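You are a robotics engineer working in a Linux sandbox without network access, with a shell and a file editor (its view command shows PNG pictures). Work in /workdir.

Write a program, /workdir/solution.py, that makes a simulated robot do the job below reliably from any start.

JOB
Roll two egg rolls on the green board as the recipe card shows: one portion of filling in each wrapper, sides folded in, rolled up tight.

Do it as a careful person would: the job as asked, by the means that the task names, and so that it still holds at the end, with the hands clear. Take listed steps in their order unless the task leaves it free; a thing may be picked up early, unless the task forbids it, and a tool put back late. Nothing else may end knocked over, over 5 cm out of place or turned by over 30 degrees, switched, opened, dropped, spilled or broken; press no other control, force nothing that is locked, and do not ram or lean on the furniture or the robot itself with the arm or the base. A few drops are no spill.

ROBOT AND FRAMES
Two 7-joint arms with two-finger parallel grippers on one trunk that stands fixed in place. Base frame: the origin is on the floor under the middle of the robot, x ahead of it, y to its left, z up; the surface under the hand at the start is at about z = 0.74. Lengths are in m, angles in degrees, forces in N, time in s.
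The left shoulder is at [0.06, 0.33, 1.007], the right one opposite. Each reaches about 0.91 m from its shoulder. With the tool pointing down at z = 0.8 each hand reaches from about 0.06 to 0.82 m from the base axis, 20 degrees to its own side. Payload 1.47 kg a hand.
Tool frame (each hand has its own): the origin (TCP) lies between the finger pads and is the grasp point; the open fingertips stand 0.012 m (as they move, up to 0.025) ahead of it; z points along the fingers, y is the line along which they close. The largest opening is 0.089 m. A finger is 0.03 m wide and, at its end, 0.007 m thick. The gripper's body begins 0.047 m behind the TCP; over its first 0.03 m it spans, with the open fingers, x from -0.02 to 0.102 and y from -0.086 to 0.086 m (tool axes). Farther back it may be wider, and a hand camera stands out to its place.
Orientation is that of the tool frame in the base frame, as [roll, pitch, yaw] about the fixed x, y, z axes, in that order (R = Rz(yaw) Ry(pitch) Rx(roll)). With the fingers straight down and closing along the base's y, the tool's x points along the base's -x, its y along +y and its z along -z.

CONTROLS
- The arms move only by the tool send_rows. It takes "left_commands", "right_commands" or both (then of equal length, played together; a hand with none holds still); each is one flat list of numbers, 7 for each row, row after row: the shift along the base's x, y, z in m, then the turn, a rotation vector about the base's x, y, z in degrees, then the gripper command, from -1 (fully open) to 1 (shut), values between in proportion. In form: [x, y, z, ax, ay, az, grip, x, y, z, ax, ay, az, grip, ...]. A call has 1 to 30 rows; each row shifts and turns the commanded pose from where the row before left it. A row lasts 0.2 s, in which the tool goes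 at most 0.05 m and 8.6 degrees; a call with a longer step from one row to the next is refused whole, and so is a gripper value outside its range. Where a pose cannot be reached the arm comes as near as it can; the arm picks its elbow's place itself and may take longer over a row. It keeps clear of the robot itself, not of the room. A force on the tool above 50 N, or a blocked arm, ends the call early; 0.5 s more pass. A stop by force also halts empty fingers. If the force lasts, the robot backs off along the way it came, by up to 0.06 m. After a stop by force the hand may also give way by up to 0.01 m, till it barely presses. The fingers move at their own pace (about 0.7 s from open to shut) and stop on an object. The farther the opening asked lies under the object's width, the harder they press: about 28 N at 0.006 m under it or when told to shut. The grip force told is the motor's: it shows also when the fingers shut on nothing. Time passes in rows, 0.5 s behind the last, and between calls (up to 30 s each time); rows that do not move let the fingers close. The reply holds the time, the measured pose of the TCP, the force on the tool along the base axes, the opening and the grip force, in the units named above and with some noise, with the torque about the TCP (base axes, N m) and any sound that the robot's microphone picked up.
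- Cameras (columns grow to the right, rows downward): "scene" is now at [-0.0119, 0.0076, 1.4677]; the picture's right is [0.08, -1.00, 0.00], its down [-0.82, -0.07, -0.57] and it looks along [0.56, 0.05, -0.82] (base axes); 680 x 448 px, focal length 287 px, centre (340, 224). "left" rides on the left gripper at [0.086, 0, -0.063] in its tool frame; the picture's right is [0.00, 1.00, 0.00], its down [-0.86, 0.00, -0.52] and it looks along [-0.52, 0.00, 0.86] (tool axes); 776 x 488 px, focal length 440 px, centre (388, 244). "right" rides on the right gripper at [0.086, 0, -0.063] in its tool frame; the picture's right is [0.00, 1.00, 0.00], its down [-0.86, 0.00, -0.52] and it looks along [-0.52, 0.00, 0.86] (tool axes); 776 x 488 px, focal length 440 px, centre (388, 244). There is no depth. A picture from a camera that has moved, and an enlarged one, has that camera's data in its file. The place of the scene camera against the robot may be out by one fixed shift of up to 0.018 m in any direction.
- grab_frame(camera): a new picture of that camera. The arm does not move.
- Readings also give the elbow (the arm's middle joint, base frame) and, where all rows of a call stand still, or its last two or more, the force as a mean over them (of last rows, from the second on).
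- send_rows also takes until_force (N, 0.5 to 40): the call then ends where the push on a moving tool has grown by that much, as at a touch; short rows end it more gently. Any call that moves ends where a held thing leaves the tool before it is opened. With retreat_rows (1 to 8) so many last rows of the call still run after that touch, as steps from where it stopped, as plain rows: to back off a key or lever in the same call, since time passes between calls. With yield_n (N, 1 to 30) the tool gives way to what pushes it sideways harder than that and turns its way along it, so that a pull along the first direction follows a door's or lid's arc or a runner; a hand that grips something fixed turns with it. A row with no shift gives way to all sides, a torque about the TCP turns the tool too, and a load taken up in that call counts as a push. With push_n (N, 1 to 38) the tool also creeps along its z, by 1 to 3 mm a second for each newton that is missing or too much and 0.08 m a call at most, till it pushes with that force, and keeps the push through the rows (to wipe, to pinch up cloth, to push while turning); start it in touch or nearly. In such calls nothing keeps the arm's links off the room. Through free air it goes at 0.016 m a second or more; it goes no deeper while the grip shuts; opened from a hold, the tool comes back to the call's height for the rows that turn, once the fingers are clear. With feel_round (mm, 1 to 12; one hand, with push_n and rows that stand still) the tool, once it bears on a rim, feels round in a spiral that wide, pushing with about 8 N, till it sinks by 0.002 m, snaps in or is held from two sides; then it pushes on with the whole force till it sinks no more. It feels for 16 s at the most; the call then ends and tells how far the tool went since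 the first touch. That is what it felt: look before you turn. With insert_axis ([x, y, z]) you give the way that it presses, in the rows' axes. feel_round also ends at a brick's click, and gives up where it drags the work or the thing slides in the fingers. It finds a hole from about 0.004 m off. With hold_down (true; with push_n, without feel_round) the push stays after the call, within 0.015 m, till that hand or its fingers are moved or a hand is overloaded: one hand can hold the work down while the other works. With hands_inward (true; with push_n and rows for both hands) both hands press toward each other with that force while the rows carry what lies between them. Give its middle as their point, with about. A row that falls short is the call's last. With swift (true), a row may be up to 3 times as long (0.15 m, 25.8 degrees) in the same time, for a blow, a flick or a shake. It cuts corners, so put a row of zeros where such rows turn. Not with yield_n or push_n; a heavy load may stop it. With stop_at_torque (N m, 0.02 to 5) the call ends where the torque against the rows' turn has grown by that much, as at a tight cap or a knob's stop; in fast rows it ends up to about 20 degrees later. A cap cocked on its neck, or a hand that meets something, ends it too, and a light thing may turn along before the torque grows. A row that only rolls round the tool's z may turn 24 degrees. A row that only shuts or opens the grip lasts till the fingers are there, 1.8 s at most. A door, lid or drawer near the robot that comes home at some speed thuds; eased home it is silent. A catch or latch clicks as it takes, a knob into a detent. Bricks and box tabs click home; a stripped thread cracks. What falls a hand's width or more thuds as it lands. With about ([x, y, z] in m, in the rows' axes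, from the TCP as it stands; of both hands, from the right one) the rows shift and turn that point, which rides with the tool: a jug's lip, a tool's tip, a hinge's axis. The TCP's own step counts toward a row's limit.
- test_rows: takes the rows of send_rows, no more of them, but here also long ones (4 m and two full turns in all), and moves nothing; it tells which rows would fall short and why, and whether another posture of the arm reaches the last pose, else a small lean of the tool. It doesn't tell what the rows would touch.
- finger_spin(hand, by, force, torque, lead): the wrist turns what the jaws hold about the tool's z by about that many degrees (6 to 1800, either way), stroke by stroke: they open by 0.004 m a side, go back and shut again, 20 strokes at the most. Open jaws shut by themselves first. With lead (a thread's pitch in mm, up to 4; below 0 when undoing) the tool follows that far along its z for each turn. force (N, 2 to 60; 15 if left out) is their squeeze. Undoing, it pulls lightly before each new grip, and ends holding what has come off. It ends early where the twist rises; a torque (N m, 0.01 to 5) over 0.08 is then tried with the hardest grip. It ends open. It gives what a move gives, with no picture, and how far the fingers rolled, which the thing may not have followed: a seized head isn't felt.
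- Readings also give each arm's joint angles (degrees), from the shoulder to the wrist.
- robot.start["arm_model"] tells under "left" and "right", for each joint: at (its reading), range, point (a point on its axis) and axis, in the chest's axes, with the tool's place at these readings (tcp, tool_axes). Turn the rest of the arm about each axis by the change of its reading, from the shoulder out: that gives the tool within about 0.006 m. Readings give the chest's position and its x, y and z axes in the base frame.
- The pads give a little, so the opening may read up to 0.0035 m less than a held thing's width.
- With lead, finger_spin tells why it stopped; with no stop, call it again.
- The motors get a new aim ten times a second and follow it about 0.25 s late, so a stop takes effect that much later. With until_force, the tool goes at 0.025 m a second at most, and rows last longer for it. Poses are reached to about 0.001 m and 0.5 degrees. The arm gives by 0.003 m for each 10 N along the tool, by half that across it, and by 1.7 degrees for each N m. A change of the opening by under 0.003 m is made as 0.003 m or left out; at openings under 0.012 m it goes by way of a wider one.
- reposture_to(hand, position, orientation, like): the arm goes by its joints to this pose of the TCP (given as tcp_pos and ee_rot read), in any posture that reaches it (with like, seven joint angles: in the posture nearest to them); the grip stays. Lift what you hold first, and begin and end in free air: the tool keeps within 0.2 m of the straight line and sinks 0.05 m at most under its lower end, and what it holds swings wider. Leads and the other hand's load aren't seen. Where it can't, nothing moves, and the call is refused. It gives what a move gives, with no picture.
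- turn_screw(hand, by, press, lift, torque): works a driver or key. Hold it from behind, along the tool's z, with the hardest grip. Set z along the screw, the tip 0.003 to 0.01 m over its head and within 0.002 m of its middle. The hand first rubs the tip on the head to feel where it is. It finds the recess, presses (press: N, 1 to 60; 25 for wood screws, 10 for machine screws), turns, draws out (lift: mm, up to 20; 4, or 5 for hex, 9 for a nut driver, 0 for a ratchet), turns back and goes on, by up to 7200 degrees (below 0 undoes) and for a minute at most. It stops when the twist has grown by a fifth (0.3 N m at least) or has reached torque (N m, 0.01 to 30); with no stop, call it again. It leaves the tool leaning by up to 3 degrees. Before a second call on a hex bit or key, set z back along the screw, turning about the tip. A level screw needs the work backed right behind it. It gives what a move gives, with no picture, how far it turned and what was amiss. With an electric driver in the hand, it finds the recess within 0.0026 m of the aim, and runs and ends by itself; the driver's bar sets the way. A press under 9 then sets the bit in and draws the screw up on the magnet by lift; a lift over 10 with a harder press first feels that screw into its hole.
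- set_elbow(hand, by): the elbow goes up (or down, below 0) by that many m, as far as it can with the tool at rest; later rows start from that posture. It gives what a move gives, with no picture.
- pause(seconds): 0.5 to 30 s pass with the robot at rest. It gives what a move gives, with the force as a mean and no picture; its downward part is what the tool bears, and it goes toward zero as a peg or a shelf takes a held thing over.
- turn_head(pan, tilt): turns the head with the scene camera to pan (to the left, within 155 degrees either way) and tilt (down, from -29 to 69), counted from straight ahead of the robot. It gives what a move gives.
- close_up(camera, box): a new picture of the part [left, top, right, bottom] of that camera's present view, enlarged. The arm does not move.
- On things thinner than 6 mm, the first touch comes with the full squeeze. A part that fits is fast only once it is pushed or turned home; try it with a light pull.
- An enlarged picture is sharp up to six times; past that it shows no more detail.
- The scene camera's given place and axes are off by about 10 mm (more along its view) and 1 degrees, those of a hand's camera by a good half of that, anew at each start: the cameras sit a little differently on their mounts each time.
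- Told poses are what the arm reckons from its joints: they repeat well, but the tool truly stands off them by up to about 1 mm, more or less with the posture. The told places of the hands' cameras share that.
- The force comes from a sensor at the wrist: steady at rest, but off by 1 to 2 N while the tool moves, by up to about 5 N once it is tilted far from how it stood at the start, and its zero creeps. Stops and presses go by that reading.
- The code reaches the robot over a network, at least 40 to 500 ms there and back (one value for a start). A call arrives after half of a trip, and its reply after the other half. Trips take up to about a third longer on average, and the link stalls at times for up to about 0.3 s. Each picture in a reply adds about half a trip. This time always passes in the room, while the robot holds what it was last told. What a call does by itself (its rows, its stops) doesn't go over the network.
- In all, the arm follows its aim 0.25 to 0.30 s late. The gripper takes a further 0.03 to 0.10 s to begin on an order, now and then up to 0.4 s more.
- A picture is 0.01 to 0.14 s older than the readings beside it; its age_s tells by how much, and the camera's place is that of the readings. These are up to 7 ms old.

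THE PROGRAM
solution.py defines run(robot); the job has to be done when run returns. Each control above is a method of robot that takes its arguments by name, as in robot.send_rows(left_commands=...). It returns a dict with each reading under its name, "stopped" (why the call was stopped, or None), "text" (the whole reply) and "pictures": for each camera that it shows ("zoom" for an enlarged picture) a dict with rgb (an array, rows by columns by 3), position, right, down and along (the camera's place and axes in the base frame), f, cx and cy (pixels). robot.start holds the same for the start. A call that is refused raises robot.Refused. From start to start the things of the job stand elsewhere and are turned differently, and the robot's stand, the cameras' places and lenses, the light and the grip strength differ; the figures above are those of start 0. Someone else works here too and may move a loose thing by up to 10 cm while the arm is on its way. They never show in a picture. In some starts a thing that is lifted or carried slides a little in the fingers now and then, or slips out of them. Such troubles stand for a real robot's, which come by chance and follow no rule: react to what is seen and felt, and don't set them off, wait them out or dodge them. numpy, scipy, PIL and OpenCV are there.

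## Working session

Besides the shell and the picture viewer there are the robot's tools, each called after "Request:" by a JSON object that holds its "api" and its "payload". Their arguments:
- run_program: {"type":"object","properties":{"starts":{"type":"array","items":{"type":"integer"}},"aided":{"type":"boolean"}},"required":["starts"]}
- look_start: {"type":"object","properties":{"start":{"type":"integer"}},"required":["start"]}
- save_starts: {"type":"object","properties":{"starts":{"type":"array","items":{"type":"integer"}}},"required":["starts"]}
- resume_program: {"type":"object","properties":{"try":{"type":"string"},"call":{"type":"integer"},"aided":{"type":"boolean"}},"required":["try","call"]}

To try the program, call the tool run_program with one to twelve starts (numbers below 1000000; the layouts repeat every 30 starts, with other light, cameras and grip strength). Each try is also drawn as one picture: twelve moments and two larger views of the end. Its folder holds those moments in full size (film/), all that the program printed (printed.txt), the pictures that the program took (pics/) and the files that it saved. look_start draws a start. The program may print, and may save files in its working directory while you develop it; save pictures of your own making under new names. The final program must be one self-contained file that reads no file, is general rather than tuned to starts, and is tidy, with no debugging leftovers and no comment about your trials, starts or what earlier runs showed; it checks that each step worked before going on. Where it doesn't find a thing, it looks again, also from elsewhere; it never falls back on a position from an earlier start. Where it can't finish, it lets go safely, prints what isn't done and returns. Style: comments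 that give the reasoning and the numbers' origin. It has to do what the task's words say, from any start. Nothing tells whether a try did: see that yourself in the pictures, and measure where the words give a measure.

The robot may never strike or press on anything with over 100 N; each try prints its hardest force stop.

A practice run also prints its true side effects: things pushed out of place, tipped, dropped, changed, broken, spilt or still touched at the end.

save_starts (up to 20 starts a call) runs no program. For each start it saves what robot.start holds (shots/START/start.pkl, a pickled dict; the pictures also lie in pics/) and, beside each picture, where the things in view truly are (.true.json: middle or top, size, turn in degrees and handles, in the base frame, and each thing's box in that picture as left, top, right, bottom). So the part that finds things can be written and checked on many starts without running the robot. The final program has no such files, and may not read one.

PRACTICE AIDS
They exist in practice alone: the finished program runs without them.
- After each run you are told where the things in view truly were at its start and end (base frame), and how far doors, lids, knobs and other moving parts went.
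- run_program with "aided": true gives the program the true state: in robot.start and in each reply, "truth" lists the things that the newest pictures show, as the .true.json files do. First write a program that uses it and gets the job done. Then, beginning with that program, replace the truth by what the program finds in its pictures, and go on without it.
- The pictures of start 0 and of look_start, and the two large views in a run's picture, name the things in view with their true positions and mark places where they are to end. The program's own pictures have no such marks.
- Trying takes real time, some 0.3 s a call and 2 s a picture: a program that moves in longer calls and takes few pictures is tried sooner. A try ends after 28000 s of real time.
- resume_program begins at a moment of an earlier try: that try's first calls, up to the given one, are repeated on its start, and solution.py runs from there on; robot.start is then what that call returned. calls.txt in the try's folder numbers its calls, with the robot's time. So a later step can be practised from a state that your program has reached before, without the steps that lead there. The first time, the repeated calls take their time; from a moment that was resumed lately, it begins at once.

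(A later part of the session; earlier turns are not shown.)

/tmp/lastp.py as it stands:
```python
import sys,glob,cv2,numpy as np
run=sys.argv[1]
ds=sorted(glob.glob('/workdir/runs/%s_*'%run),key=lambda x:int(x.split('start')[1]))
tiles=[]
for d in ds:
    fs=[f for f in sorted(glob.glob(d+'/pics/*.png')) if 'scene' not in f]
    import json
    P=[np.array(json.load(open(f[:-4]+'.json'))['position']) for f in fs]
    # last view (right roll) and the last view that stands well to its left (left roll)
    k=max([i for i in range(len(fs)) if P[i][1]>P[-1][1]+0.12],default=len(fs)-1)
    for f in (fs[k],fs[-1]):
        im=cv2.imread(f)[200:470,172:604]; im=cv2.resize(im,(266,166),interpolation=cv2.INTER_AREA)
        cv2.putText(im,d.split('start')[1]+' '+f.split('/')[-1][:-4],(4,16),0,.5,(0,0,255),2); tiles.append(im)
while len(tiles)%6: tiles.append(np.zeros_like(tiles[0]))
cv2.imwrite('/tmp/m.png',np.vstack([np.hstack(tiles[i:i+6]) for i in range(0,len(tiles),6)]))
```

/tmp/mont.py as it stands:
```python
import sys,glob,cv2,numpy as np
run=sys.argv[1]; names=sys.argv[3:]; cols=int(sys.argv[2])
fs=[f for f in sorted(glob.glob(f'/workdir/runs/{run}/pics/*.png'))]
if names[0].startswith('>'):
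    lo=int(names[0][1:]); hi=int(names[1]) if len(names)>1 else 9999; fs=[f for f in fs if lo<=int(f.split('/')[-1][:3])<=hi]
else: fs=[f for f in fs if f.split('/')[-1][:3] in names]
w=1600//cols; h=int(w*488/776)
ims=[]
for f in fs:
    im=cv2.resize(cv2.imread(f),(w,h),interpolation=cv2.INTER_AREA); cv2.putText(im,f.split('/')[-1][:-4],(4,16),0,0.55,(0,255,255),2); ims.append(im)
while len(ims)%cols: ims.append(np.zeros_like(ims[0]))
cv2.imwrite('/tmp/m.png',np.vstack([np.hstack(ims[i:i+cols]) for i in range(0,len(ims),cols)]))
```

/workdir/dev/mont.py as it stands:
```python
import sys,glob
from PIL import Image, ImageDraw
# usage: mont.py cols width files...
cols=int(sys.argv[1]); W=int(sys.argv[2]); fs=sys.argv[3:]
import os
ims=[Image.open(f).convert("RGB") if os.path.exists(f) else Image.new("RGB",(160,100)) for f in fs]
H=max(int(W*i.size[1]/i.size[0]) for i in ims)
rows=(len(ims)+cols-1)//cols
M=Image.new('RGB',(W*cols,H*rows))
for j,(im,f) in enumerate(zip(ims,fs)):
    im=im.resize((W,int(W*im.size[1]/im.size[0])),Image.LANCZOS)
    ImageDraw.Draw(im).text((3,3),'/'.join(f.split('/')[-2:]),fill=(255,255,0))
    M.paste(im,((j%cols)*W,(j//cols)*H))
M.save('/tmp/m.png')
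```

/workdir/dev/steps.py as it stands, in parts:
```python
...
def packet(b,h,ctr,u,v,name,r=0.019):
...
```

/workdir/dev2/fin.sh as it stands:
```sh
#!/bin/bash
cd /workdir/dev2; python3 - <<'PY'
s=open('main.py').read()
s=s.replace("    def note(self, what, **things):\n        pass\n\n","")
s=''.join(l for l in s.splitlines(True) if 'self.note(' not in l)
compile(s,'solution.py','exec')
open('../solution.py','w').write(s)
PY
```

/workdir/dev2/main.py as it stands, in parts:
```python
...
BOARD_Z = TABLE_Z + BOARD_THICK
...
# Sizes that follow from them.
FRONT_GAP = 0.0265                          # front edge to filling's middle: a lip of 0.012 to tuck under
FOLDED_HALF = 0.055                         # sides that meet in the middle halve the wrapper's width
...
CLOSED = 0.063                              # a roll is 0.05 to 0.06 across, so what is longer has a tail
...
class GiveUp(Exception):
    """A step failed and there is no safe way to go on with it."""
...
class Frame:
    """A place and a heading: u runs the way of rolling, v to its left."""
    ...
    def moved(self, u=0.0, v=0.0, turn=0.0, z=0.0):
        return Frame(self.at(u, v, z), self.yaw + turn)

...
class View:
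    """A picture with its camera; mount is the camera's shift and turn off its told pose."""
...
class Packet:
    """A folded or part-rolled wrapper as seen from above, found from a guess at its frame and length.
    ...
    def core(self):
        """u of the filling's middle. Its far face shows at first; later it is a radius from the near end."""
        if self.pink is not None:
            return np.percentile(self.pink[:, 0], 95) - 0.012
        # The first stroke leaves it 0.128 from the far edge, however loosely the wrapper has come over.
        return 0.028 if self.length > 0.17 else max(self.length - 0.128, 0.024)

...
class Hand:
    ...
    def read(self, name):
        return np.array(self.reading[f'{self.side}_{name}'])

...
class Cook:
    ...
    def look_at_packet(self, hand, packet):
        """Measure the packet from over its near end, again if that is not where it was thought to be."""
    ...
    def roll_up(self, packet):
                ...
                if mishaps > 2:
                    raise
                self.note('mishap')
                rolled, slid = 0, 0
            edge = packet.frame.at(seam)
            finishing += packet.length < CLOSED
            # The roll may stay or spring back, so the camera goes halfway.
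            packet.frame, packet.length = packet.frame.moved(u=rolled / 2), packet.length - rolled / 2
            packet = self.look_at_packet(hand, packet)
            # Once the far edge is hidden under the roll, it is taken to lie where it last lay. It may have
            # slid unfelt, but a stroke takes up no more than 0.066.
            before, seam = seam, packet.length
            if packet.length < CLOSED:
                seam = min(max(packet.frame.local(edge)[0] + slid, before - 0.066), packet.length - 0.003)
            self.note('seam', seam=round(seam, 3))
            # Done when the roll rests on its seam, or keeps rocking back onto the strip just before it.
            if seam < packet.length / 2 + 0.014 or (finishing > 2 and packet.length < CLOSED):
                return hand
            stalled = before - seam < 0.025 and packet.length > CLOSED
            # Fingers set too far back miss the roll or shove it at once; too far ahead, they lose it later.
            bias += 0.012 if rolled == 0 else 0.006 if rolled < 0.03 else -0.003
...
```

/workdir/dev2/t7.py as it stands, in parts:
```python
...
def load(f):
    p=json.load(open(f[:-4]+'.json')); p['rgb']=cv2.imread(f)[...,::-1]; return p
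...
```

View /tmp/m.png

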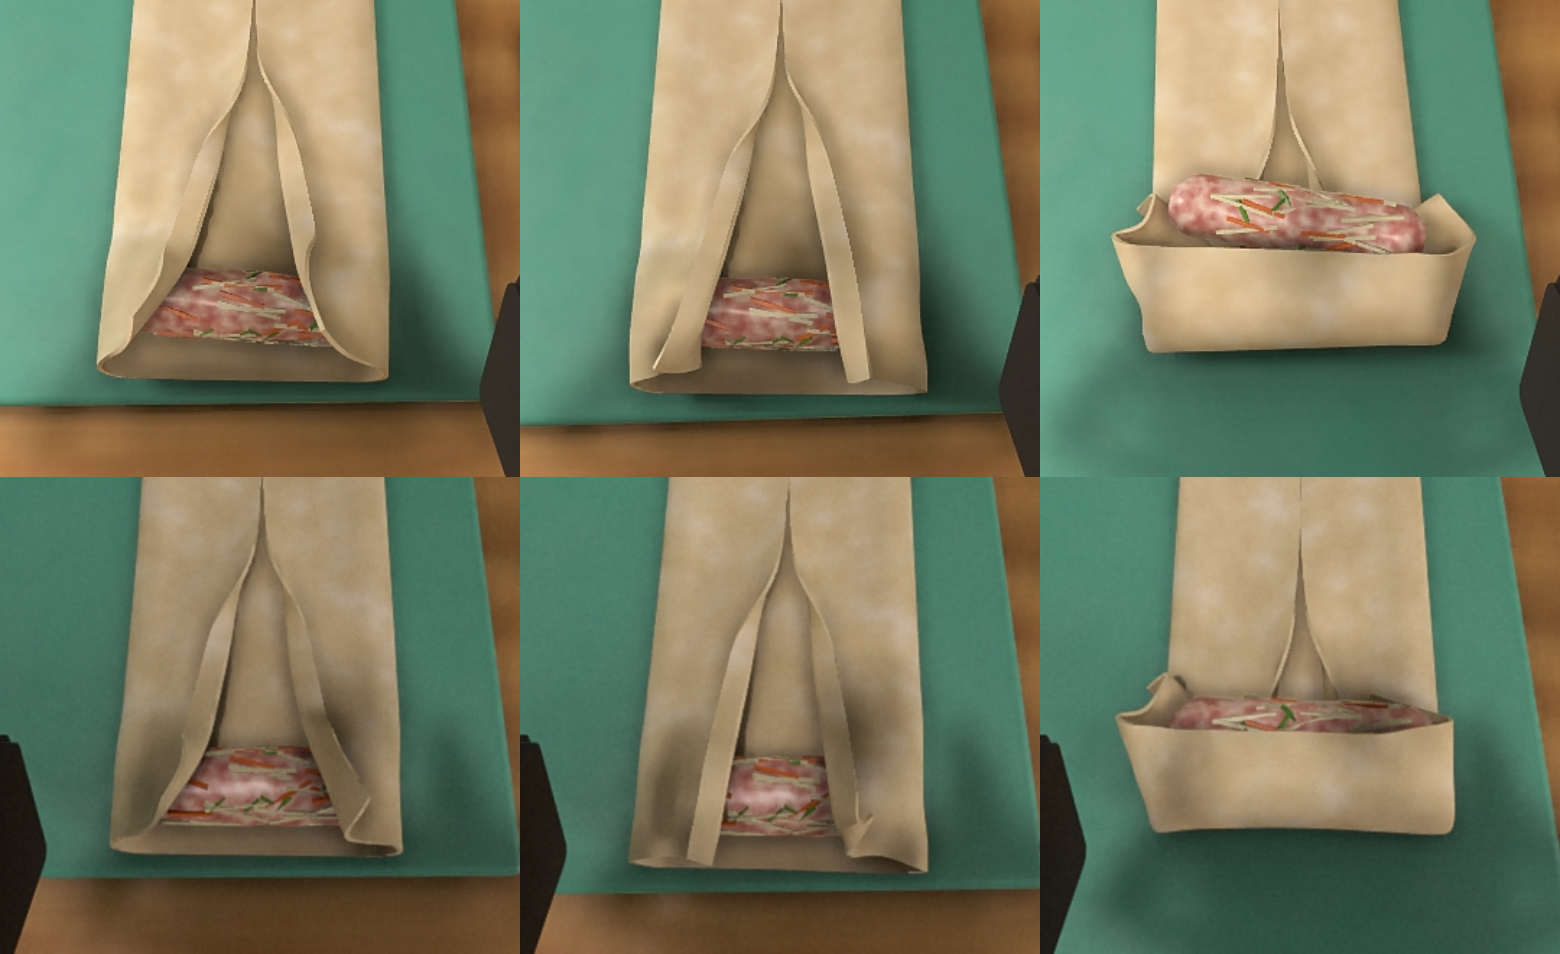

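```bash
cd /workdir/dev2; cat > /tmp/fs2.py <<'PY'
import sys,json,glob,cv2,numpy as np,pickle
sys.path.insert(0,'/workdir/dev2')
from main import *
from multiprocessing import Pool
cv2.setNumThreads(1)
def one(d):
    out=[];prev=None;first=None;loose=[];cur=None
    for f in sorted(glob.glob(d+'/pics/*.json')):
        if 'scene' in f or 'true' in f: continue
        p=json.load(open(f))
        if not (0.99<p['position'][2]<1.025 and -0.96<p['along'][2]<-0.90): continue
        p['rgb']=cv2.imread(f[:-5]+'.png')[...,::-1]
        yaw=np.degrees(np.arctan2(p['right'][0],-p['right'][1]))
        try: k=Packet(View(p),Frame([*p['position'][:2],BOARD_Z],yaw).moved(u=-0.01),prev.length*0.8 if prev and prev.length>0.1 else 0.2)
        except Exception: continue
        if k.pink is not None and k.core>0.05: loose.append((d[-12:],f.split('/')[-1][:3],round(k.core,3),len(k.pink)))
        if k.length>0.2: cur=None
        if prev is not None and prev.length>0.2 and k.length<0.19:
            cur=[int(d.split('/')[-1][:3]),int(d.split('start')[1]),k.length,k.width,0 if k.pink is None else len(k.pink),prev.core,prev.length-prev.core,0,0]; out.append(cur)
        if cur is not None: cur[7]+=1; cur[8]=k.width
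        prev=k
    return out,loose
ds=sum([sorted(glob.glob('/workdir/runs/%s_*'%r)) for r in sys.argv[1:]],[])
res=Pool(2).map(one,ds)
A=np.array(sum([r[0] for r in res],[])); print(sum([r[1] for r in res],[]))
A=A[~((A[:,1]==22)&(A[:,4]>0))]
for name,c,edges in (('core',5,[0,.0255,.0275,.0295,.0315,.05]),('fromfar',6,[0,.179,.182,.185,.188,.191,.3])):
    for a,b in zip(edges,edges[1:]):
        B=A[(A[:,c]>=a)&(A[:,c]<b)]
        if len(B): print(name,a,b,'n',len(B),'L %.3f W %.3f Wmax %.3f pink %d looks med %.1f >6: %d endW %.3f'%(B[:,2].mean(),B[:,3].mean(),B[:,3].max(),(B[:,4]>0).sum(),np.median(B[:,7]),(B[:,7]>7).sum(),np.median(B[:,8])))
PY
timeout 110 python3 /tmp/fs2.py 126 125 106 099 092; grep -h FRONT_GAP\ = main_v*.py | cut -c1-22 | uniq -c; for r in 074 085 088 089 092 099 106; do grep -h "^FRONT_GAP" $(ls -d ../runs/${r}_* | head -1)/solution.py | cut -c1-20; done
```

```text
[('/126_start46', '238', np.float64(0.095), 2049), ('/126_start46', '253', np.float64(0.091), 2091), ('/126_start46', '260', np.float64(0.091), 2102), ('/126_start46', '275', np.float64(0.07), 729), ('/126_start46', '277', np.float64(0.075), 866), ('/125_start22', '315', np.float64(0.052), 1846), ('/125_start22', '327', np.float64(0.052), 1877)]
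core 0 0.0255 n 13 L 0.163 W 0.119 Wmax 0.132 pink 3 looks med 5.0 >6: 1 endW 0.128
core 0.0255 0.0275 n 20 L 0.159 W 0.119 Wmax 0.136 pink 3 looks med 4.0 >6: 2 endW 0.125
core 0.0275 0.0295 n 31 L 0.158 W 0.120 Wmax 0.130 pink 0 looks med 4.0 >6: 1 endW 0.123
core 0.0295 0.0315 n 18 L 0.158 W 0.120 Wmax 0.127 pink 0 looks med 4.0 >6: 0 endW 0.124
core 0.0315 0.05 n 6 L 0.161 W 0.123 Wmax 0.124 pink 0 looks med 3.5 >6: 0 endW 0.128
fromfar 0 0.179 n 14 L 0.152 W 0.115 Wmax 0.118 pink 0 looks med 4.0 >6: 1 endW 0.122
fromfar 0.179 0.182 n 21 L 0.157 W 0.118 Wmax 0.126 pink 0 looks med 4.0 >6: 0 endW 0.124
fromfar 0.182 0.185 n 20 L 0.159 W 0.121 Wmax 0.136 pink 3 looks med 4.0 >6: 3 endW 0.126
fromfar 0.185 0.188 n 16 L 0.163 W 0.122 Wmax 0.129 pink 3 looks med 4.0 >6: 0 endW 0.125
fromfar 0.188 0.191 n 14 L 0.164 W 0.123 Wmax 0.130 pink 0 looks med 4.0 >6: 0 endW 0.128
fromfar 0.191 0.3 n 3 L 0.165 W 0.125 Wmax 0.127 pink 0 looks med 4.0 >6: 0 endW 0.128
      1 FRONT_GAP = 0.035
      5 FRONT_GAP = 0.0265    
      2 FRONT_GAP = 0.034
      1 FRONT_GAP = 0.027
      2 FRONT_GAP = 0.0265
      3 FRONT_GAP = 0.0265    
FRONT_GAP = 0.0265  
FRONT_GAP = 0.0265  
FRONT_GAP = 0.0265  
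FRONT_GAP = 0.0265  
FRONT_GAP = 0.0265  
FRONT_GAP = 0.0265  
FRONT_GAP = 0.0265  
```

```bash
cd /workdir/dev2; cp ../solution.py solution_v14.py; python3 - <<'PY'
s=open('main.py').read()
def rep(a,b):
    global s
    assert s.count(a)==1,a
    s=s.replace(a,b)
rep("FRONT_GAP = 0.0265                          # front edge to filling's middle: a lip of 0.012 to tuck under",
    "FRONT_GAP = 0.0295                          # front edge to filling's middle: a lip of 0.015 comes right over it")
rep('''        # The first stroke leaves it 0.128 from the far edge, however loosely the wrapper has come over.
        return 0.028 if self.length > 0.17 else max(self.length - 0.128, 0.024)''',
'''        # The first stroke leaves it 0.125 from the far edge, however loosely the wrapper has come over.
        return FRONT_GAP if self.length > 0.17 else max(self.length - 0.125, 0.024)''')
rep('''            packet = self.look_at_packet(hand, packet)
            # Once the far edge is hidden''','''            packet = self.look_at_packet(hand, packet)
            # Bare filling beyond the roll's width would only be pushed off the board by more strokes.
            if packet.core > CLOSED:
                raise GiveUp('the filling has come out of the wrapper')
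            # Once the far edge is hidden''')
open('main.py','w').write(s)
PY
cp main.py main_v15.py; ./fin.sh; diff solution_v14.py ../solution.py; python3 undef.py ../solution.py; awk 'length>120' ../solution.py; grep -n "note\|truth\|open(" ../solution.py
```

```text
36c36
< FRONT_GAP = 0.0265                          # front edge to filling's middle: a lip of 0.012 to tuck under
---
> FRONT_GAP = 0.0295                          # front edge to filling's middle: a lip of 0.015 comes right over it
358,359c358,359
<         # The first stroke leaves it 0.128 from the far edge, however loosely the wrapper has come over.
<         return 0.028 if self.length > 0.17 else max(self.length - 0.128, 0.024)
---
>         # The first stroke leaves it 0.125 from the far edge, however loosely the wrapper has come over.
>         return FRONT_GAP if self.length > 0.17 else max(self.length - 0.125, 0.024)
1156a1157,1159
>             # Bare filling beyond the roll's width would only be pushed off the board by more strokes.
>             if packet.core > CLOSED:
>                 raise GiveUp('the filling has come out of the wrapper')
undefined set()
attrs set()
unused {'__init__', '_', 'run'}
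```

Request:
{"api": "run_program", "payload": {"starts": [76,82,45,47,48,51,53,54,56,57,280,302], "aided": false}}

```text
start 76: the program ran to its end; ended at 540 s after 293 calls; force stops 0; side effects: portion1 broken; picture: runs/127_start76/film.png
truly, at the start (base frame, m): square wrapper middle [0.626, 0.28, 0.753], its own corners [[0.524, 0.393, 0.753], [0.513, 0.178, 0.753], [0.727, 0.166, 0.753], [0.739, 0.381, 0.753]], 100% lying open; square wrapper middle [0.612, 0.03, 0.753], its own corners [[0.511, 0.143, 0.753], [0.499, -0.071, 0.753], [0.714, -0.083, 0.753], [0.725, 0.132, 0.753]], 100% lying open; pork filling portion middle [0.509, -0.209, 0.756], turned -91.0 degrees; pork filling portion middle [0.579, -0.21, 0.756], turned -91.0 degrees; square filling dish middle [0.544, -0.209, 0.746], turned -91.0 degrees; green rolling board middle [0.619, 0.155, 0.746], turned -93.0 degrees
truly, at the end (base frame, m): square wrapper middle [0.681, 0.272, 0.771], its own corners [[0.69, 0.301, 0.765], [0.716, 0.225, 0.777], [0.694, 0.275, 0.755], [0.691, 0.277, 0.755]], 13% lying open; square wrapper middle [0.684, -0.026, 0.771], its own corners [[0.706, 0.009, 0.781], [0.695, -0.076, 0.775], [0.698, -0.026, 0.755], [0.698, -0.024, 0.755]], 12% lying open; mini egg roll middle [0.54, -0.51, 0.757], turned 0.0 degrees; mini egg roll middle [0.54, -0.562, 0.757], turned 0.0 degrees; mini egg roll middle [0.54, -0.614, 0.757], turned 0.0 degrees; mini egg roll middle [0.54, -0.666, 0.757], turned 0.0 degrees; small baking sheet middle [0.6, -0.588, 0.745], turned -90.0 degrees; rack leg middle [0.53, -0.8, 0.783], turned -90.0 degrees

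start 82: the program ran to its end; ended at 727 s after 368 calls; force stops 1, the hardest at 50 N; side effects: rolling board was pushed out of place; picture: runs/127_start82/film.png
truly, at the start (base frame, m): square wrapper middle [0.557, 0.248, 0.753], its own corners [[0.446, 0.351, 0.753], [0.453, 0.136, 0.753], [0.668, 0.144, 0.753], [0.661, 0.359, 0.753]], 100% lying open; square wrapper middle [0.566, -0.002, 0.753], its own corners [[0.454, 0.101, 0.753], [0.462, -0.113, 0.753], [0.677, -0.106, 0.753], [0.669, 0.109, 0.753]], 100% lying open; pork filling portion middle [0.565, -0.249, 0.756], turned -112.0 degrees; pork filling portion middle [0.63, -0.275, 0.756], turned -112.0 degrees; green rolling board middle [0.561, 0.123, 0.746], turned -88.0 degrees; square filling dish middle [0.597, -0.262, 0.746], turned -112.0 degrees
truly, at the end (base frame, m): square wrapper middle [0.759, 0.118, 0.772], its own corners [[0.766, 0.165, 0.794], [0.759, 0.055, 0.779], [0.775, 0.108, 0.755], [0.774, 0.113, 0.755]], 13% lying open; square wrapper middle [0.761, -0.056, 0.77], its own corners [[0.786, -0.028, 0.766], [0.778, -0.087, 0.763], [0.759, -0.055, 0.753], [0.758, -0.051, 0.753]], 14% lying open; mini egg roll middle [0.49, -0.51, 0.757], turned 0.0 degrees; mini egg roll middle [0.49, -0.562, 0.757], turned 0.0 degrees; mini egg roll middle [0.49, -0.614, 0.757], turned 0.0 degrees; mini egg roll middle [0.49, -0.666, 0.757], turned 0.0 degrees; small baking sheet middle [0.55, -0.588, 0.745], turned -90.0 degrees; mini egg roll middle [0.61, -0.51, 0.757], turned 0.0 degrees; mini egg roll middle [0.61, -0.562, 0.757], turned 0.0 degrees; mini egg roll middle [0.61, -0.614, 0.757], turned 0.0 degrees

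start 45: the program ran to its end; ended at 559 s after 253 calls; force stops 0; side effects: none; picture: runs/127_start45/film.png
truly, at the start (base frame, m): square wrapper middle [0.499, 0.314, 0.753], its own corners [[0.406, 0.433, 0.753], [0.379, 0.22, 0.753], [0.593, 0.194, 0.753], [0.619, 0.407, 0.753]], 100% lying open; square wrapper middle [0.469, 0.065, 0.753], its own corners [[0.375, 0.185, 0.753], [0.349, -0.028, 0.753], [0.562, -0.054, 0.753], [0.588, 0.159, 0.753]], 100% lying open; pork filling portion middle [0.425, -0.227, 0.756], turned -75.0 degrees; pork filling portion middle [0.492, -0.209, 0.756], turned -75.0 degrees; green rolling board middle [0.484, 0.19, 0.746], turned -97.0 degrees; square filling dish middle [0.458, -0.218, 0.746], turned -75.0 degrees; mini egg roll middle [0.44, -0.46, 0.757], turned 0.0 degrees; recipe card middle [0.833, 0.148, 0.873], turned -81.0 degrees
truly, at the end (base frame, m): square wrapper middle [0.552, 0.261, 0.77], its own corners [[0.555, 0.306, 0.779], [0.579, 0.238, 0.769], [0.57, 0.264, 0.755], [0.568, 0.266, 0.755]], 13% lying open; square wrapper middle [0.533, 0.016, 0.77], its own corners [[0.554, 0.048, 0.773], [0.545, -0.025, 0.768], [0.554, 0.01, 0.755], [0.552, 0.014, 0.755]], 12% lying open; pork filling portion middle [0.553, 0.262, 0.774], turned -72.0 degrees; mini egg roll middle [0.44, -0.512, 0.757], turned 0.0 degrees; mini egg roll middle [0.44, -0.564, 0.757], turned 0.0 degrees; mini egg roll middle [0.44, -0.46, 0.757], turned 0.0 degrees; mini egg roll middle [0.44, -0.616, 0.757], turned 0.0 degrees; small baking sheet middle [0.5, -0.538, 0.745], turned -90.0 degrees; rack leg middle [0.43, -0.79, 0.783], turned -90.0 degrees; mini egg roll middle [0.56, -0.512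, 0.757], turned 0.0 degrees; mini egg roll middle [0.56, -0.564, 0.757], turned 0.0 degrees; mini egg roll middle [0.56, -0.46, 0.757], turned 0.0 degrees; mini egg roll middle [0.56, -0.616, 0.757], turned 0.0 degrees; leg block middle [0.43, -0.81, 0.75], turned -90.0 degrees

start 47: the program ran to its end; ended at 532 s after 266 calls; force stops 0; side effects: none; picture: runs/127_start47/film.png
truly, at the start (base frame, m): square wrapper middle [0.396, 0.31, 0.753], its own corners [[0.299, 0.427, 0.753], [0.279, 0.213, 0.753], [0.493, 0.193, 0.753], [0.513, 0.407, 0.753]], 100% lying open; square wrapper middle [0.372, 0.062, 0.753], its own corners [[0.275, 0.179, 0.753], [0.255, -0.036, 0.753], [0.47, -0.056, 0.753], [0.49, 0.159, 0.753]], 100% lying open; pork filling portion middle [0.308, -0.204, 0.756], turned -86.0 degrees; pork filling portion middle [0.378, -0.199, 0.756], turned -86.0 degrees; square filling dish middle [0.343, -0.202, 0.746], turned -86.0 degrees; green rolling board middle [0.384, 0.186, 0.746], turned -95.0 degrees; mini egg roll middle [0.46, -0.46, 0.757], turned 0.0 degrees; recipe card middle [0.669, 0.129, 0.873], turned -90.0 degrees; mini egg roll middle [0.34, -0.46, 0.757], turned 0.0 degrees; mini egg roll middle [0.46, -0.512, 0.757], turned 0.0 degrees; mini egg roll middle [0.34, -0.512, 0.757], turned 0.0 degrees
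truly, at the end (base frame, m): square wrapper middle [0.445, 0.264, 0.771], its own corners [[0.45, 0.304, 0.773], [0.475, 0.248, 0.775], [0.456, 0.263, 0.755], [0.452, 0.266, 0.755]], 13% lying open; square wrapper middle [0.45, 0.006, 0.771], its own corners [[0.475, 0.049, 0.767], [0.465, -0.032, 0.763], [0.451, 0.01, 0.753], [0.448, 0.013, 0.753]], 13% lying open; mini egg roll middle [0.34, -0.512, 0.757], turned 0.0 degrees; mini egg roll middle [0.34, -0.564, 0.757], turned 0.0 degrees; mini egg roll middle [0.34, -0.46, 0.757], turned 0.0 degrees; mini egg roll middle [0.34, -0.616, 0.757], turned 0.0 degrees; small baking sheet middle [0.4, -0.538, 0.745], turned -90.0 degrees; mini egg roll middle [0.46, -0.512, 0.757], turned 0.0 degrees; mini egg roll middle [0.46, -0.564, 0.757], turned 0.0 degrees; rack leg middle [0.33, -0.75, 0.783], turned -90.0 degrees; mini egg roll middle [0.46, -0.46, 0.757], turned 0.0 degrees; mini egg roll middle [0.46, -0.616, 0.757], turned 0.0 degrees; leg block middle [0.33, -0.81, 0.75], turned -90.0 degrees; square filling dish middle [0.343, -0.202, 0.746], turned -86.0 degrees

start 48: the program ran to its end; ended at 552 s after 260 calls; force stops 0; side effects: portion0 broken; picture: runs/127_start48/film.png
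truly, at the start (base frame, m): square wrapper middle [0.472, 0.236, 0.753], its own corners [[0.352, 0.33, 0.753], [0.379, 0.117, 0.753], [0.592, 0.143, 0.753], [0.566, 0.356, 0.753]], 100% lying open; square wrapper middle [0.503, -0.012, 0.753], its own corners [[0.383, 0.082, 0.753], [0.41, -0.132, 0.753], [0.623, -0.105, 0.753], [0.596, 0.108, 0.753]], 100% lying open; pork filling portion middle [0.423, -0.315, 0.756], turned -65.0 degrees; pork filling portion middle [0.487, -0.286, 0.756], turned -65.0 degrees; green rolling board middle [0.488, 0.112, 0.746], turned -83.0 degrees; square filling dish middle [0.455, -0.3, 0.746], turned -65.0 degrees; mini egg roll middle [0.44, -0.56, 0.757], turned 0.0 degrees; recipe card middle [0.835, 0.003, 0.873], turned -97.0 degrees
truly, at the end (base frame, m): square wrapper middle [0.537, 0.265, 0.77], its own corners [[0.542, 0.31, 0.777], [0.563, 0.248, 0.772], [0.553, 0.264, 0.755], [0.547, 0.268, 0.755]], 13% lying open; square wrapper middle [0.596, -0.039, 0.769], its own corners [[0.607, -0.017, 0.782], [0.615, -0.074, 0.774], [0.621, -0.039, 0.755], [0.62, -0.037, 0.755]], 12% lying open; mini egg roll middle [0.44, -0.56, 0.757], turned 0.0 degrees; mini egg roll middle [0.44, -0.612, 0.757], turned 0.0 degrees; mini egg roll middle [0.44, -0.664, 0.757], turned 0.0 degrees; mini egg roll middle [0.44, -0.716, 0.757], turned 0.0 degrees; small baking sheet middle [0.5, -0.638, 0.745], turned -90.0 degrees; mini egg roll middle [0.56, -0.56, 0.757], turned 0.0 degrees; mini egg roll middle [0.56, -0.612, 0.757], turned 0.0 degrees; square filling dish middle [0.455, -0.3, 0.746], turned -65.0 degrees; mini egg roll middle [0.56, -0.664, 0.757], turned 0.0 degrees; mini egg roll middle [0.56, -0.716,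 0.757], turned 0.0 degrees

start 51: the program ran to its end; ended at 461 s after 241 calls; force stops 0; side effects: none; picture: runs/127_start51/film.png
truly, at the start (base frame, m): square wrapper middle [0.547, 0.202, 0.753], its own corners [[0.441, 0.311, 0.753], [0.438, 0.096, 0.753], [0.653, 0.094, 0.753], [0.656, 0.309, 0.753]], 100% lying open; square wrapper middle [0.544, -0.048, 0.753], its own corners [[0.437, 0.061, 0.753], [0.435, -0.154, 0.753], [0.65, -0.156, 0.753], [0.652, 0.059, 0.753]], 100% lying open; pork filling portion middle [0.504, -0.33, 0.756], turned -119.0 degrees; pork filling portion middle [0.565, -0.364, 0.756], turned -119.0 degrees; green rolling board middle [0.545, 0.077, 0.746], turned -91.0 degrees; square filling dish middle [0.534, -0.347, 0.746], turned -119.0 degrees; mini egg roll middle [0.49, -0.61, 0.757], turned 0.0 degrees; mini egg roll middle [0.61, -0.61, 0.757], turned 0.0 degrees; mini egg roll middle [0.49, -0.662, 0.757], turned 0.0 degrees; mini egg roll middle [0.61, -0.662, 0.757], turned 0.0 degrees; small baking sheet middle [0.55, -0.688, 0.745], turned -90.0 degrees; mini egg roll middle [0.49, -0.714, 0.757], turned 0.0 degrees; mini egg roll middle [0.61, -0.714, 0.757], turned 0.0 degrees
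truly, at the end (base frame, m): square wrapper middle [0.633, 0.177, 0.77], its own corners [[0.65, 0.213, 0.766], [0.653, 0.146, 0.759], [0.633, 0.173, 0.753], [0.632, 0.176, 0.753]], 13% lying open; square wrapper middle [0.627, -0.051, 0.771], its own corners [[0.647, -0.019, 0.77], [0.64, -0.125, 0.765], [0.634, -0.057, 0.755], [0.631, -0.053, 0.755]], 13% lying open; mini egg roll middle [0.49, -0.61, 0.757], turned 0.0 degrees; mini egg roll middle [0.49, -0.662, 0.757], turned 0.0 degrees; mini egg roll middle [0.49, -0.714, 0.757], turned 0.0 degrees; mini egg roll middle [0.49, -0.766, 0.757], turned 0.0 degrees; square filling dish middle [0.534, -0.347, 0.746], turned -119.0 degrees; small baking sheet middle [0.55, -0.688, 0.745], turned -90.0 degrees; mini egg roll middle [0.61, -0.61, 0.757], turned 0.0 degrees; mini egg roll middle [0.61, -0.662, 0.757], turned 0.0 degrees

start 53: the program ran to its end; ended at 579 s after 268 calls; force stops 0; side effects: none; picture: runs/127_start53/film.png
truly, at the start (base frame, m): square wrapper middle [0.385, 0.252, 0.753], its own corners [[0.269, 0.351, 0.753], [0.285, 0.137, 0.753], [0.5, 0.153, 0.753], [0.484, 0.367, 0.753]], 100% lying open; square wrapper middle [0.403, 0.003, 0.753], its own corners [[0.288, 0.102, 0.753], [0.304, -0.112, 0.753], [0.518, -0.096, 0.753], [0.502, 0.118, 0.753]], 100% lying open; pork filling portion middle [0.338, -0.28, 0.756], turned -116.0 degrees; pork filling portion middle [0.401, -0.311, 0.756], turned -116.0 degrees; green rolling board middle [0.394, 0.128, 0.746], turned -86.0 degrees; square filling dish middle [0.369, -0.295, 0.746], turned -116.0 degrees; recipe card middle [0.697, -0.052, 0.873], turned -82.0 degrees; mini egg roll middle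 [0.46, -0.56, 0.757], turned 0.0 degrees
truly, at the end (base frame, m): square wrapper middle [0.454, 0.232, 0.77], its own corners [[0.463, 0.271, 0.77], [0.485, 0.2, 0.766], [0.457, 0.233, 0.753], [0.447, 0.254, 0.754]], 13% lying open; square wrapper middle [0.479, -0.05, 0.771], its own corners [[0.498, -0.009, 0.785], [0.497, -0.08, 0.773], [0.494, -0.046, 0.755], [0.488, -0.023, 0.756]], 13% lying open; mini egg roll middle [0.34, -0.56, 0.757], turned 0.0 degrees; mini egg roll middle [0.34, -0.612, 0.757], turned 0.0 degrees; mini egg roll middle [0.34, -0.664, 0.757], turned 0.0 degrees; small baking sheet middle [0.4, -0.638, 0.745], turned -90.0 degrees; mini egg roll middle [0.46, -0.56, 0.757], turned 0.0 degrees; mini egg roll middle [0.34, -0.716, 0.757], turned 0.0 degrees; mini egg roll middle [0.46, -0.612, 0.757], turned 0.0 degrees; mini egg roll middle [0.46, -0.664, 0.757], turned 0.0 degrees; mini egg roll middle [0.46, -0.716, 0.757], turned 0.0 degrees; square filling dish middle [0.369, -0.295, 0.746], turned -116.0 degrees

start 54: the program ran to its end; ended at 510 s after 266 calls; force stops 0; side effects: none; picture: runs/127_start54/film.png
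truly, at the start (base frame, m): square wrapper middle [0.547, 0.155, 0.753], its own corners [[0.432, 0.254, 0.753], [0.449, 0.039, 0.753], [0.663, 0.056, 0.753], [0.646, 0.27, 0.753]], 100% lying open; square wrapper middle [0.567, -0.094, 0.753], its own corners [[0.451, 0.005, 0.753], [0.468, -0.21, 0.753], [0.682, -0.193, 0.753], [0.666, 0.021, 0.753]], 100% lying open; pork filling portion middle [0.513, -0.358, 0.756], turned -92.0 degrees; pork filling portion middle [0.583, -0.36, 0.756], turned -92.0 degrees; square filling dish middle [0.548, -0.359, 0.746], turned -92.0 degrees; mini egg roll middle [0.49, -0.61, 0.757], turned 0.0 degrees; mini egg roll middle [0.61, -0.61, 0.757], turned 0.0 degrees; mini egg roll middle [0.49, -0.662, 0.757], turned 0.0 degrees; green rolling board middle [0.557, 0.03, 0.746], turned -86.0 degrees; mini egg roll middle [0.61, -0.662, 0.757], turned 0.0 degrees; small baking sheet middle [0.55, -0.688, 0.745], turned -90.0 degrees; mini egg roll middle [0.49, -0.714, 0.757], turned 0.0 degrees; mini egg roll middle [0.61, -0.714, 0.757], turned 0.0 degrees
truly, at the end (base frame, m): square wrapper middle [0.637, 0.156, 0.77], its own corners [[0.655, 0.198, 0.766], [0.658, 0.133, 0.762], [0.639, 0.154, 0.753], [0.636, 0.157, 0.753]], 13% lying open; square wrapper middle [0.645, -0.083, 0.771], its own corners [[0.659, -0.049, 0.773], [0.674, -0.152, 0.777], [0.657, -0.083, 0.755], [0.656, -0.08, 0.755]], 13% lying open; mini egg roll middle [0.49, -0.61, 0.757], turned 0.0 degrees; mini egg roll middle [0.49, -0.662, 0.757], turned 0.0 degrees; mini egg roll middle [0.49, -0.714, 0.757], turned 0.0 degrees; mini egg roll middle [0.49, -0.766, 0.757], turned 0.0 degrees; small baking sheet middle [0.55, -0.688,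 0.745], turned -90.0 degrees; square filling dish middle [0.548, -0.359, 0.746], turned -92.0 degrees; mini egg roll middle [0.61, -0.61, 0.757], turned 0.0 degrees; mini egg roll middle [0.61, -0.662, 0.757], turned 0.0 degrees

start 56: the program ran to its end; ended at 509 s after 256 calls; force stops 0; side effects: none; picture: runs/127_start56/film.png
truly, at the start (base frame, m): square wrapper middle [0.509, 0.323, 0.753], its own corners [[0.417, 0.445, 0.753], [0.387, 0.232, 0.753], [0.6, 0.202, 0.753], [0.63, 0.415, 0.753]], 100% lying open; square wrapper middle [0.474, 0.076, 0.753], its own corners [[0.382, 0.197, 0.753], [0.353, -0.016, 0.753], [0.566, -0.046, 0.753], [0.595, 0.167, 0.753]], 100% lying open; pork filling portion middle [0.586, -0.216, 0.756], turned -90.0 degrees; pork filling portion middle [0.656, -0.216, 0.756], turned -90.0 degrees; green rolling board middle [0.491, 0.2, 0.746], turned -98.0 degrees; rack leg middle [0.43, -0.75, 0.783], turned -90.0 degrees; rack leg middle [0.43, -0.79, 0.783], turned -90.0 degrees; mini egg roll middle [0.44, -0.616, 0.757], turned 0.0 degrees; mini egg roll middle [0.44, -0.564, 0.757], turned 0.0 degrees; mini egg roll middle [0.56, -0.616, 0.757], turned 0.0 degrees; mini egg roll middle [0.56, -0.564, 0.757], turned 0.0 degrees; mini egg roll middle [0.44, -0.512, 0.757], turned 0.0 degrees; leg block middle [0.43, -0.81, 0.75], turned -90.0 degrees; small baking sheet middle [0.5, -0.538, 0.745], turned -90.0 degrees; mini egg roll middle [0.56, -0.512, 0.757], turned 0.0 degrees; mini egg roll middle [0.44, -0.46, 0.757], turned 0.0 degrees
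truly, at the end (base frame, m): square wrapper middle [0.551, 0.265, 0.771], its own corners [[0.556, 0.303, 0.777], [0.585, 0.232, 0.776], [0.565, 0.268, 0.755], [0.561, 0.27, 0.755]], 12% lying open; square wrapper middle [0.548, 0.024, 0.77], its own corners [[0.572, 0.058, 0.778], [0.563, -0.004, 0.772], [0.56, 0.021, 0.755], [0.56, 0.024, 0.755]], 12% lying open; pork filling portion middle [0.552, 0.265, 0.774], turned -68.0 degrees; mini egg roll middle [0.44, -0.512, 0.757], turned 0.0 degrees; mini egg roll middle [0.44, -0.564, 0.757], turned 0.0 degrees; mini egg roll middle [0.44, -0.46, 0.757], turned 0.0 degrees; mini egg roll middle [0.44, -0.616, 0.757], turned 0.0 degrees; small baking sheet middle [0.5, -0.538, 0.745], turned -90.0 degrees; mini egg roll middle [0.56, -0.512, 0.757], turned 0.0 degrees; mini egg roll middle [0.56, -0.564, 0.757], turned 0.0 degrees; mini egg roll middle [0.56, -0.46, 0.757], turned 0.0 degrees; mini egg roll middle [0.56, -0.616, 0.757], turned 0.0 degrees; leg block middle [0.43, -0.81, 0.75], turned -90.0 degrees

start 57: the program ran to its end; ended at 486 s after 257 calls; force stops 0; side effects: none; picture: runs/127_start57/film.png
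truly, at the start (base frame, m): square wrapper middle [0.492, 0.392, 0.753], its own corners [[0.378, 0.492, 0.753], [0.392, 0.278, 0.753], [0.606, 0.291, 0.753], [0.592, 0.506, 0.753]], 100% lying open; square wrapper middle [0.508, 0.142, 0.753], its own corners [[0.394, 0.243, 0.753], [0.408, 0.028, 0.753], [0.622, 0.042, 0.753], [0.608, 0.256, 0.753]], 100% lying open; pork filling portion middle [0.521, -0.132, 0.756], turned -76.0 degrees; pork filling portion middle [0.589, -0.116, 0.756], turned -76.0 degrees; square filling dish middle [0.555, -0.124, 0.746], turned -76.0 degrees; green rolling board middle [0.5, 0.267, 0.746], turned -86.0 degrees; mini egg roll middle [0.44, -0.41, 0.757], turned 0.0 degrees; mini egg roll middle [0.56, -0.41, 0.757], turned 0.0 degrees; mini egg roll middle [0.44, -0.462, 0.757], turned 0.0 degrees; mini egg roll middle [0.56, -0.462, 0.757], turned 0.0 degrees; small baking sheet middle [0.5, -0.488, 0.745], turned -90.0 degrees
truly, at the end (base frame, m): square wrapper middle [0.553, 0.312, 0.77], its own corners [[0.556, 0.348, 0.771], [0.585, 0.297, 0.767], [0.553, 0.319, 0.753], [0.548, 0.321, 0.753]], 14% lying open; square wrapper middle [0.589, 0.103, 0.771], its own corners [[0.606, 0.152, 0.78], [0.608, 0.076, 0.773], [0.6, 0.104, 0.755], [0.598, 0.108, 0.755]], 14% lying open; mini egg roll middle [0.44, -0.514, 0.757], turned 0.0 degrees; mini egg roll middle [0.44, -0.566, 0.757], turned 0.0 degrees; mini egg roll middle [0.44, -0.462, 0.757], turned 0.0 degrees; mini egg roll middle [0.44, -0.41, 0.757], turned 0.0 degrees; small baking sheet middle [0.5, -0.488, 0.745], turned -90.0 degrees; mini egg roll middle [0.56, -0.514, 0.757], turned 0.0 degrees; mini egg roll middle [0.56, -0.566, 0.757],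 turned 0.0 degrees; mini egg roll middle [0.56, -0.462, 0.757], turned 0.0 degrees; mini egg roll middle [0.56, -0.41, 0.757], turned 0.0 degrees; green rolling board middle [0.5, 0.267, 0.746], turned -86.0 degrees

start 280: the program ran to its end; ended at 732 s after 380 calls; force stops 0; side effects: none; picture: runs/127_start280/film.png
truly, at the start (base frame, m): square wrapper middle [0.398, 0.272, 0.753], its own corners [[0.299, 0.388, 0.753], [0.283, 0.173, 0.753], [0.497, 0.156, 0.753], [0.514, 0.371, 0.753]], 100% lying open; square wrapper middle [0.379, 0.023, 0.753], its own corners [[0.28, 0.138, 0.753], [0.263, -0.076, 0.753], [0.477, -0.093, 0.753], [0.494, 0.122, 0.753]], 100% lying open; pork filling portion middle [0.452, -0.261, 0.756], turned -84.0 degrees; pork filling portion middle [0.522, -0.254, 0.756], turned -84.0 degrees; green rolling board middle [0.388, 0.147, 0.746], turned -94.0 degrees; square filling dish middle [0.487, -0.257, 0.746], turned -84.0 degrees; recipe card middle [0.693, 0.191, 0.873], turned -86.0 degrees; mini egg roll middle [0.34, -0.51, 0.757], turned 0.0 degrees; mini egg roll middle [0.46, -0.51, 0.757], turned 0.0 degrees; mini egg roll middle [0.34, -0.562, 0.757], turned 0.0 degrees; mini egg roll middle [0.46, -0.562, 0.757], turned 0.0 degrees
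truly, at the end (base frame, m): square wrapper middle [0.444, 0.271, 0.771], its own corners [[0.438, 0.322, 0.778], [0.486, 0.225, 0.768], [0.456, 0.28, 0.755], [0.456, 0.28, 0.756]], 14% lying open; square wrapper middle [0.455, -0.028, 0.771], its own corners [[0.461, 0.04, 0.794], [0.428, -0.101, 0.776], [0.479, -0.042, 0.755], [0.478, -0.038, 0.755]], 17% lying open; mini egg roll middle [0.34, -0.51, 0.757], turned 0.0 degrees; mini egg roll middle [0.34, -0.562, 0.757], turned 0.0 degrees; mini egg roll middle [0.34, -0.614, 0.757], turned 0.0 degrees; mini egg roll middle [0.34, -0.666, 0.757], turned 0.0 degrees; small baking sheet middle [0.4, -0.588, 0.745], turned -90.0 degrees; mini egg roll middle [0.46, -0.51, 0.757], turned 0.0 degrees; mini egg roll middle [0.46, -0.562, 0.757], turned 0.0 degrees; mini egg roll middle [0.46, -0.614, 0.757], turned 0.0 degrees; mini egg roll middle [0.46, -0.666, 0.757], turned 0.0 degrees; leg block middle [0.33, -0.86, 0.75], turned -90.0 degrees; square filling dish middle [0.487, -0.257, 0.746], turned -84.0 degrees

start 302: the program ran to its end; ended at 469 s after 250 calls; force stops 0; side effects: none; picture: runs/127_start302/film.png
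truly, at the start (base frame, m): square wrapper middle [0.566, 0.341, 0.753], its own corners [[0.456, 0.447, 0.753], [0.46, 0.232, 0.753], [0.675, 0.236, 0.753], [0.671, 0.451, 0.753]], 100% lying open; square wrapper middle [0.571, 0.091, 0.753], its own corners [[0.461, 0.197, 0.753], [0.465, -0.018, 0.753], [0.68, -0.014, 0.753], [0.676, 0.201, 0.753]], 100% lying open; pork filling portion middle [0.496, -0.155, 0.756], turned -91.0 degrees; pork filling portion middle [0.566, -0.156, 0.756], turned -91.0 degrees; square filling dish middle [0.531, -0.155, 0.746], turned -91.0 degrees; green rolling board middle [0.568, 0.216, 0.746], turned -89.0 degrees; mini egg roll middle [0.49, -0.41, 0.757], turned 0.0 degrees; mini egg roll middle [0.61, -0.41, 0.757], turned 0.0 degrees; mini egg roll middle [0.49, -0.462, 0.757], turned 0.0 degrees; mini egg roll middle [0.61, -0.462, 0.757], turned 0.0 degrees; small baking sheet middle [0.55, -0.488, 0.745], turned -90.0 degrees; mini egg roll middle [0.49, -0.514, 0.757], turned 0.0 degrees
truly, at the end (base frame, m): square wrapper middle [0.616, 0.335, 0.77], its own corners [[0.613, 0.376, 0.776], [0.664, 0.297, 0.771], [0.627, 0.341, 0.755], [0.625, 0.343, 0.755]], 13% lying open; square wrapper middle [0.659, 0.041, 0.771], its own corners [[0.679, 0.075, 0.762], [0.676, 0.012, 0.763], [0.661, 0.041, 0.753], [0.66, 0.044, 0.753]], 13% lying open; mini egg roll middle [0.49, -0.514, 0.757], turned 0.0 degrees; mini egg roll middle [0.49, -0.566, 0.757], turned 0.0 degrees; mini egg roll middle [0.49, -0.462, 0.757], turned 0.0 degrees; rack leg middle [0.48, -0.7, 0.783], turned -90.0 degrees; mini egg roll middle [0.49, -0.41, 0.757], turned 0.0 degrees; small baking sheet middle [0.55, -0.488, 0.745], turned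 -90.0 degrees; leg block middle [0.48, -0.76, 0.75], turned -90.0 degrees; mini egg roll middle [0.61, -0.514, 0.757], turned 0.0 degrees; mini egg roll middle [0.61, -0.566, 0.757], turned 0.0 degrees; mini egg roll middle [0.61, -0.462, 0.757], turned 0.0 degrees; mini egg roll middle [0.61, -0.41, 0.757], turned 0.0 degrees
```

```bash
cd /workdir; python3 /tmp/lastp.py 127; cp /tmp/m.png /tmp/ml.png; python3 /tmp/mont.py 127_start82 6 '>120' 430; cp /tmp/m.png /tmp/m82.png
```

```text
(no output)
```

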